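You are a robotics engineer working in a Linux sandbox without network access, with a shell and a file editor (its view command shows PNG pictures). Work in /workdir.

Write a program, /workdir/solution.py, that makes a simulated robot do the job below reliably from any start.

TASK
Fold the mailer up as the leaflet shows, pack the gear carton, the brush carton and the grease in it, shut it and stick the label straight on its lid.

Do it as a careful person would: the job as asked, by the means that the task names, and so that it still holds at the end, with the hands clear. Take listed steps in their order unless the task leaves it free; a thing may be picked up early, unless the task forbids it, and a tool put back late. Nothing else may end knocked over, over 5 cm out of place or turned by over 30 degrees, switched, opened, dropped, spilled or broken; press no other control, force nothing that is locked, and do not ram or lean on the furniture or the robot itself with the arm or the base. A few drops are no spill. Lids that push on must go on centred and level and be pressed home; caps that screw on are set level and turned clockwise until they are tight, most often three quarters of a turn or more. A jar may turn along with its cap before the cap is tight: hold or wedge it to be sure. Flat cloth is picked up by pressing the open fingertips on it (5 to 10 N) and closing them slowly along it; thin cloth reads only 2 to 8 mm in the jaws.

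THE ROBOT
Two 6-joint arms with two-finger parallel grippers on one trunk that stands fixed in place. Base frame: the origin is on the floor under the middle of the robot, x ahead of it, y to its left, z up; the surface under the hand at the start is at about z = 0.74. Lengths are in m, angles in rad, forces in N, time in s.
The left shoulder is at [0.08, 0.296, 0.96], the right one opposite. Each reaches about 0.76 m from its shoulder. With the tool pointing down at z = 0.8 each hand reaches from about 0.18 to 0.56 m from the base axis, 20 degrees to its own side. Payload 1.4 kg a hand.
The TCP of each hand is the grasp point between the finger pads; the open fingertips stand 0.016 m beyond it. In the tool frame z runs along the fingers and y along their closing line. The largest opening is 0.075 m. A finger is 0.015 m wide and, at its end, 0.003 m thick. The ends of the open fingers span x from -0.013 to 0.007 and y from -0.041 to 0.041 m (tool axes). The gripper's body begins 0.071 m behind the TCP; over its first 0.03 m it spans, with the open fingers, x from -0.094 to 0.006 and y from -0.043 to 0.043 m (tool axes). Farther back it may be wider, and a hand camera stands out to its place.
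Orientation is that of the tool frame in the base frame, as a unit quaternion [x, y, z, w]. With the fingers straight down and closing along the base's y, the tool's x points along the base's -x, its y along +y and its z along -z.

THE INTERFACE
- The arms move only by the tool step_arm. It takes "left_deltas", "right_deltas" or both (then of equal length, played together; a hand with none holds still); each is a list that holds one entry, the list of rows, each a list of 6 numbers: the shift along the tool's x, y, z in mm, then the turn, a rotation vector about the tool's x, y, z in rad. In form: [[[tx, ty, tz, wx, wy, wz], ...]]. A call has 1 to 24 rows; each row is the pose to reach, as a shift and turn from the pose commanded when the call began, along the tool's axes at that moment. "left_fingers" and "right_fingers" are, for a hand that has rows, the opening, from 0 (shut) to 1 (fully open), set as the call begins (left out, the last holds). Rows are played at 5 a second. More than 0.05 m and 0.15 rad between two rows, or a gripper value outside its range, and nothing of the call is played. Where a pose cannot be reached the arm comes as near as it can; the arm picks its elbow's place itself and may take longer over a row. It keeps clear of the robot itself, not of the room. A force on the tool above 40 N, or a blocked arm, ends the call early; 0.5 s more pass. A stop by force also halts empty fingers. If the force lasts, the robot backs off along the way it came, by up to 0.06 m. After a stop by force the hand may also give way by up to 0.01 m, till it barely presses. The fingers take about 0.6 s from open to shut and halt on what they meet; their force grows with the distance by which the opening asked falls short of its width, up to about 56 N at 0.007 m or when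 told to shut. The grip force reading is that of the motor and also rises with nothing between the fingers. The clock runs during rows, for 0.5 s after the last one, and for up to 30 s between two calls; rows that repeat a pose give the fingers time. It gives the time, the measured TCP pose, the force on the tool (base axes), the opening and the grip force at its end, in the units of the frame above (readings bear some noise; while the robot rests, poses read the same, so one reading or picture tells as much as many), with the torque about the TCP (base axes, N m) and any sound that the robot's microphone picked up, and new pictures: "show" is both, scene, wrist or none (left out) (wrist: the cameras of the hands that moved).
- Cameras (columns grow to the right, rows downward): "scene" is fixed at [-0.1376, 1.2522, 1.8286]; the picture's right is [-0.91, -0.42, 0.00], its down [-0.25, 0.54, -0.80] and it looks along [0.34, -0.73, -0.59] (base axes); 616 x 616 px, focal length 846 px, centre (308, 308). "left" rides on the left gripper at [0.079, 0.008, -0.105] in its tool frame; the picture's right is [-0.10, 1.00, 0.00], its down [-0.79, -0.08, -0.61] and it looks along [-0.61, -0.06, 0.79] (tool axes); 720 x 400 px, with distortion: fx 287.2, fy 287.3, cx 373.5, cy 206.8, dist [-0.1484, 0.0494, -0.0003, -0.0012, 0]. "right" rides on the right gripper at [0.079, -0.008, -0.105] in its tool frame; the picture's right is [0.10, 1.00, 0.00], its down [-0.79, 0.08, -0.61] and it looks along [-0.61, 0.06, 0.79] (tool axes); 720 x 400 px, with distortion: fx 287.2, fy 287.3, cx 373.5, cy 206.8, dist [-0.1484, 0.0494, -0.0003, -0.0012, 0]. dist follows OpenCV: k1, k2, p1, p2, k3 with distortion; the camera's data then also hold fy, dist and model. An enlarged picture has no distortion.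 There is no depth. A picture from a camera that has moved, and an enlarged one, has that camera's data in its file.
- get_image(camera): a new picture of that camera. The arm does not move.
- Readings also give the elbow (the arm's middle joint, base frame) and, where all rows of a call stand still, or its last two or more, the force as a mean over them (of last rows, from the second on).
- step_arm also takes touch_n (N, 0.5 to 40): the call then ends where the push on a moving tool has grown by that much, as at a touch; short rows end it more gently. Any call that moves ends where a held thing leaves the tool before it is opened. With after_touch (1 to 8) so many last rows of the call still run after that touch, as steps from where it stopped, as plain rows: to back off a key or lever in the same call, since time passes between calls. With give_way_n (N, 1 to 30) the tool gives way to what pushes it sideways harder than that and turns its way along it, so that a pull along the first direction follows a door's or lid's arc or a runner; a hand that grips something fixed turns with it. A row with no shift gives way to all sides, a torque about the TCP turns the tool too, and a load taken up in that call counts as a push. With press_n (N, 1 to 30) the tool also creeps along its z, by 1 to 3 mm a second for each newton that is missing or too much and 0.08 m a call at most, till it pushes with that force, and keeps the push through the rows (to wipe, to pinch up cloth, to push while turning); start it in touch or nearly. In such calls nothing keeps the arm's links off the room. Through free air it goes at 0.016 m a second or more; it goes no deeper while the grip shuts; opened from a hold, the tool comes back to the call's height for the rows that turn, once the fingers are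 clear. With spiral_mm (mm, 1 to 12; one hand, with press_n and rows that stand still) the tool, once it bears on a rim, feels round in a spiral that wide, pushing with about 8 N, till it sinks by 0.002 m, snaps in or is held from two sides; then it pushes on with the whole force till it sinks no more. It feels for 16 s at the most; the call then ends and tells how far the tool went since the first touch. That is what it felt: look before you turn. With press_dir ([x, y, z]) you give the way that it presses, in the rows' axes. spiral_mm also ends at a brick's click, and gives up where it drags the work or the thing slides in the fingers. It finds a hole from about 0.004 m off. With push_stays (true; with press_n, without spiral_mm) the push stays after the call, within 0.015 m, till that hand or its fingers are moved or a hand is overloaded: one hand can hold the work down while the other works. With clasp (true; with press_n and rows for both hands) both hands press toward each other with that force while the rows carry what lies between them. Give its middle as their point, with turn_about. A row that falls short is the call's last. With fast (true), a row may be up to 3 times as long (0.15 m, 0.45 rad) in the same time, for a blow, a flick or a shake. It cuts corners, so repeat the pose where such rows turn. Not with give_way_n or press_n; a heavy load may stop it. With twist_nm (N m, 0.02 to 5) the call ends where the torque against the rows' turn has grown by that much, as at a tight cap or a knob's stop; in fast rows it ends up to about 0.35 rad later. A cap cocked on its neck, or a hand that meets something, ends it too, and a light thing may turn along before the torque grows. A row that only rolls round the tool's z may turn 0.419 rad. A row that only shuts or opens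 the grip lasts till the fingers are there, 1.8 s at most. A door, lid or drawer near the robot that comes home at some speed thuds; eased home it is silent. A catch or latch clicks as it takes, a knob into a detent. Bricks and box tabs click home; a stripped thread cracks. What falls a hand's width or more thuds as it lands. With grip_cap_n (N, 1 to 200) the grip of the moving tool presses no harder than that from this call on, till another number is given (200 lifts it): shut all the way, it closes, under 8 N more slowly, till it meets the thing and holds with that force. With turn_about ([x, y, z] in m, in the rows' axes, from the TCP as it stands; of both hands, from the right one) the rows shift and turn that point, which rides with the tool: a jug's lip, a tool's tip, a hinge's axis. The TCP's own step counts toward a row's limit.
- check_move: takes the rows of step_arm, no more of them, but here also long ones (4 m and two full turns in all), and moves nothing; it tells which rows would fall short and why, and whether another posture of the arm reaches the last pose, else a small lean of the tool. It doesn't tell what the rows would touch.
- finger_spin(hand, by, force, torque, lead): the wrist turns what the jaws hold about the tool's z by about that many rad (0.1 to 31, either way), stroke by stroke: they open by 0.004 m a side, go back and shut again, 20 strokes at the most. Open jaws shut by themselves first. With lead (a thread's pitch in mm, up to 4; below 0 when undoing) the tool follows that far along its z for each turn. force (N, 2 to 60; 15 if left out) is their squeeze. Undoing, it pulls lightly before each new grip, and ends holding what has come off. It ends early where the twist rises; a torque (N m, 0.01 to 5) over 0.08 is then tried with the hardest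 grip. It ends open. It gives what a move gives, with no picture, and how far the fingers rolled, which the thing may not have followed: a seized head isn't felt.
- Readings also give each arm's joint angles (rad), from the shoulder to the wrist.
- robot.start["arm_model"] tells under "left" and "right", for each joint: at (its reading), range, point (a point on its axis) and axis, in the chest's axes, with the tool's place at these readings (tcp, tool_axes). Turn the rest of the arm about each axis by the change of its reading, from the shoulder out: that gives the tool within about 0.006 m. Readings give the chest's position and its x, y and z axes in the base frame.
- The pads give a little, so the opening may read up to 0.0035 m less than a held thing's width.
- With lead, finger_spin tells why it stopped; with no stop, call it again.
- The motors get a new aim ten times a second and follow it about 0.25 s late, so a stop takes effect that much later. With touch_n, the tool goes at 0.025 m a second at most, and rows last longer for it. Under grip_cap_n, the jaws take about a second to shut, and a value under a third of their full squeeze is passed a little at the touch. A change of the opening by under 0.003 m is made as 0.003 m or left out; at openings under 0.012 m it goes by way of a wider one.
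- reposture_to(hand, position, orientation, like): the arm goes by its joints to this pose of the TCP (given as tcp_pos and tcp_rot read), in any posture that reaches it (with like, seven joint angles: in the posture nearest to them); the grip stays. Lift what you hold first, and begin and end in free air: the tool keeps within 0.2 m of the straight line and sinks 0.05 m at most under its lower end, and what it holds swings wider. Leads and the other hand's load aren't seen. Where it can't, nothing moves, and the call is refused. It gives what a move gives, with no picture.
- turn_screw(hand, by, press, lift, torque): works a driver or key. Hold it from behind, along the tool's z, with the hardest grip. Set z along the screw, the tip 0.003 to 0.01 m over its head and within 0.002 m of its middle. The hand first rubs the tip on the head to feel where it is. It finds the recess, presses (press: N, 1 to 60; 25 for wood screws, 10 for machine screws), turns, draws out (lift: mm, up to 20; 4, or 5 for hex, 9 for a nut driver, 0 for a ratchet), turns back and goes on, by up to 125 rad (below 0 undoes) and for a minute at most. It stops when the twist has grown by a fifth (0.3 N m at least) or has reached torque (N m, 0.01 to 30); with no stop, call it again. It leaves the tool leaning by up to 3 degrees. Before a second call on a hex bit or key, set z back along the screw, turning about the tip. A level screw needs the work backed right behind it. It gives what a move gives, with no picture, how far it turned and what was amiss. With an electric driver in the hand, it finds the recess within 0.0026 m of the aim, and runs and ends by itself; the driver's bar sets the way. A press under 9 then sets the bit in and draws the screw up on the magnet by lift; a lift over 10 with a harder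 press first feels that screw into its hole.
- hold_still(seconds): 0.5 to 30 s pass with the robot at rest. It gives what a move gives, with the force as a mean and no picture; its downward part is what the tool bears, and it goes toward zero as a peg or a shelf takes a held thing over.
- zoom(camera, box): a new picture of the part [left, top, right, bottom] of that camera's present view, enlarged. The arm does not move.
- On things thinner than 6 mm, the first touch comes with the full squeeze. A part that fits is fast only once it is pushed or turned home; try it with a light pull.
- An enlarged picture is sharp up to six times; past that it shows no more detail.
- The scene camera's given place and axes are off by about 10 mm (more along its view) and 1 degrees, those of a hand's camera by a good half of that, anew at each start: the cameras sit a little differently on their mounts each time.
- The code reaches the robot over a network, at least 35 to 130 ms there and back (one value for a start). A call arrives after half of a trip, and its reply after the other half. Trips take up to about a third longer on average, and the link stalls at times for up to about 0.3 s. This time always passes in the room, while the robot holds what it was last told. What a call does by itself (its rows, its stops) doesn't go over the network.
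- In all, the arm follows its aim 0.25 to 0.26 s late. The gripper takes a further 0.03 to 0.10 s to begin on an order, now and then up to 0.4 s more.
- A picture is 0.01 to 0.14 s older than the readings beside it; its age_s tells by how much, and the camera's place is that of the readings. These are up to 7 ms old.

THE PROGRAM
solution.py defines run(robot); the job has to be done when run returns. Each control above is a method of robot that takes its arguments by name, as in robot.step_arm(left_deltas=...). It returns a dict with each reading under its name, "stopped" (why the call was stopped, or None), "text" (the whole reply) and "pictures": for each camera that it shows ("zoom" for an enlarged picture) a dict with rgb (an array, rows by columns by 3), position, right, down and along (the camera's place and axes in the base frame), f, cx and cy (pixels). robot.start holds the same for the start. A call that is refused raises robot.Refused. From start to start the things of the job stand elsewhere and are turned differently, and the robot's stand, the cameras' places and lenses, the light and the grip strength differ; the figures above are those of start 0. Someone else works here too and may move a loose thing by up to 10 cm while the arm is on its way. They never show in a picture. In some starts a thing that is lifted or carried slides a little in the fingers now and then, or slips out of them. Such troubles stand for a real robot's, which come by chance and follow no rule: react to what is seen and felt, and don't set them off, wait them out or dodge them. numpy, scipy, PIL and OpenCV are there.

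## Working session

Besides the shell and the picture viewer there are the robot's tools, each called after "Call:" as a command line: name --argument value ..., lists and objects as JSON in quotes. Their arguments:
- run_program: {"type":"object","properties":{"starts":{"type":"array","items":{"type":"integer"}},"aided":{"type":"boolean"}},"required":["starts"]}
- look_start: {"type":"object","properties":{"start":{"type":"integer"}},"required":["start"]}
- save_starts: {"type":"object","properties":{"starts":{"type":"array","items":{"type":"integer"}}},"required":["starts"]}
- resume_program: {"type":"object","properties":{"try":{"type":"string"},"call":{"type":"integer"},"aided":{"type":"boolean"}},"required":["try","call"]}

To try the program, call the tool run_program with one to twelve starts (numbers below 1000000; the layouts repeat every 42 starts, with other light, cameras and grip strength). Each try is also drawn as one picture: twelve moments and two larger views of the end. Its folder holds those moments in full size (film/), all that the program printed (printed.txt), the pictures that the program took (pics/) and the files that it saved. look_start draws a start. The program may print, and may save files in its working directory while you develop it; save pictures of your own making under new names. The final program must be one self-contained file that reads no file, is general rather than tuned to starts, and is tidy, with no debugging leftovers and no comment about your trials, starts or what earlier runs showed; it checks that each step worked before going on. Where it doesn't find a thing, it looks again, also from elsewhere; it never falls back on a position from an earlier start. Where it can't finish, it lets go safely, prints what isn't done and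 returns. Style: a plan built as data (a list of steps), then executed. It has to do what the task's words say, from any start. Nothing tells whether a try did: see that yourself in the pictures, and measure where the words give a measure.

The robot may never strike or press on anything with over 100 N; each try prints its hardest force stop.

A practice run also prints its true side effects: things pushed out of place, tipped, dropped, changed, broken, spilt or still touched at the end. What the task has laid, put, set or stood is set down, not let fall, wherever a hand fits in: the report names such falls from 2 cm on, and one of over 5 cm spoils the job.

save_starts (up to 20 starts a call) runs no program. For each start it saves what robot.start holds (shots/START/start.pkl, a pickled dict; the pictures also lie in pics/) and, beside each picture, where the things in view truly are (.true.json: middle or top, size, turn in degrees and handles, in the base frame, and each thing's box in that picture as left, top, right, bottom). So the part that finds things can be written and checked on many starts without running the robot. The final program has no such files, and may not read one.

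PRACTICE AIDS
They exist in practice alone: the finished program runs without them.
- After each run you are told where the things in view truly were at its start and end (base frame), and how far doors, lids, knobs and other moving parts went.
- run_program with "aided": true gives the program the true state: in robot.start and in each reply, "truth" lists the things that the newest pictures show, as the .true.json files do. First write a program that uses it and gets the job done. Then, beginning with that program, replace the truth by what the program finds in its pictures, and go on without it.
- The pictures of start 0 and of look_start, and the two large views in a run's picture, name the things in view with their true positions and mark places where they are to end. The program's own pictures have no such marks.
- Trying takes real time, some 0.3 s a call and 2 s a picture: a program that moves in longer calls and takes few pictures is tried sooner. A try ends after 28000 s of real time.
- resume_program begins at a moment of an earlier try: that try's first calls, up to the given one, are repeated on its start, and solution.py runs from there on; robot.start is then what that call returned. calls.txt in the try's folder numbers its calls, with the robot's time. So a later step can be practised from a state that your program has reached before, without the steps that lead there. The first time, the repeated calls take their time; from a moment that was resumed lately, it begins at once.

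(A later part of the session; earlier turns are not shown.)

View /tmp/a.png

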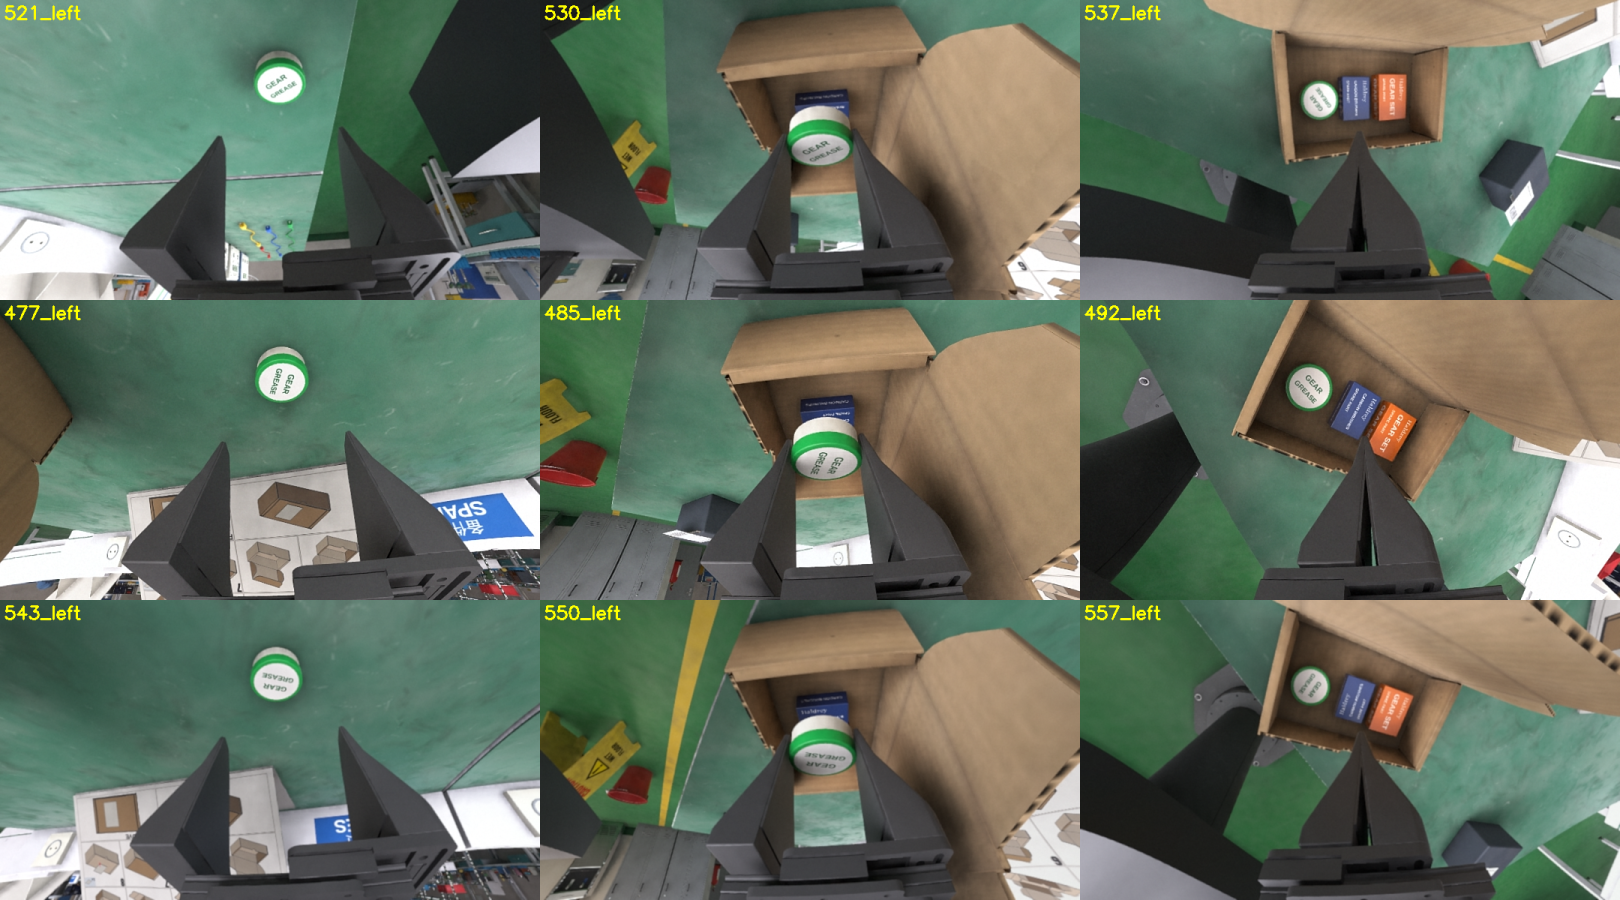

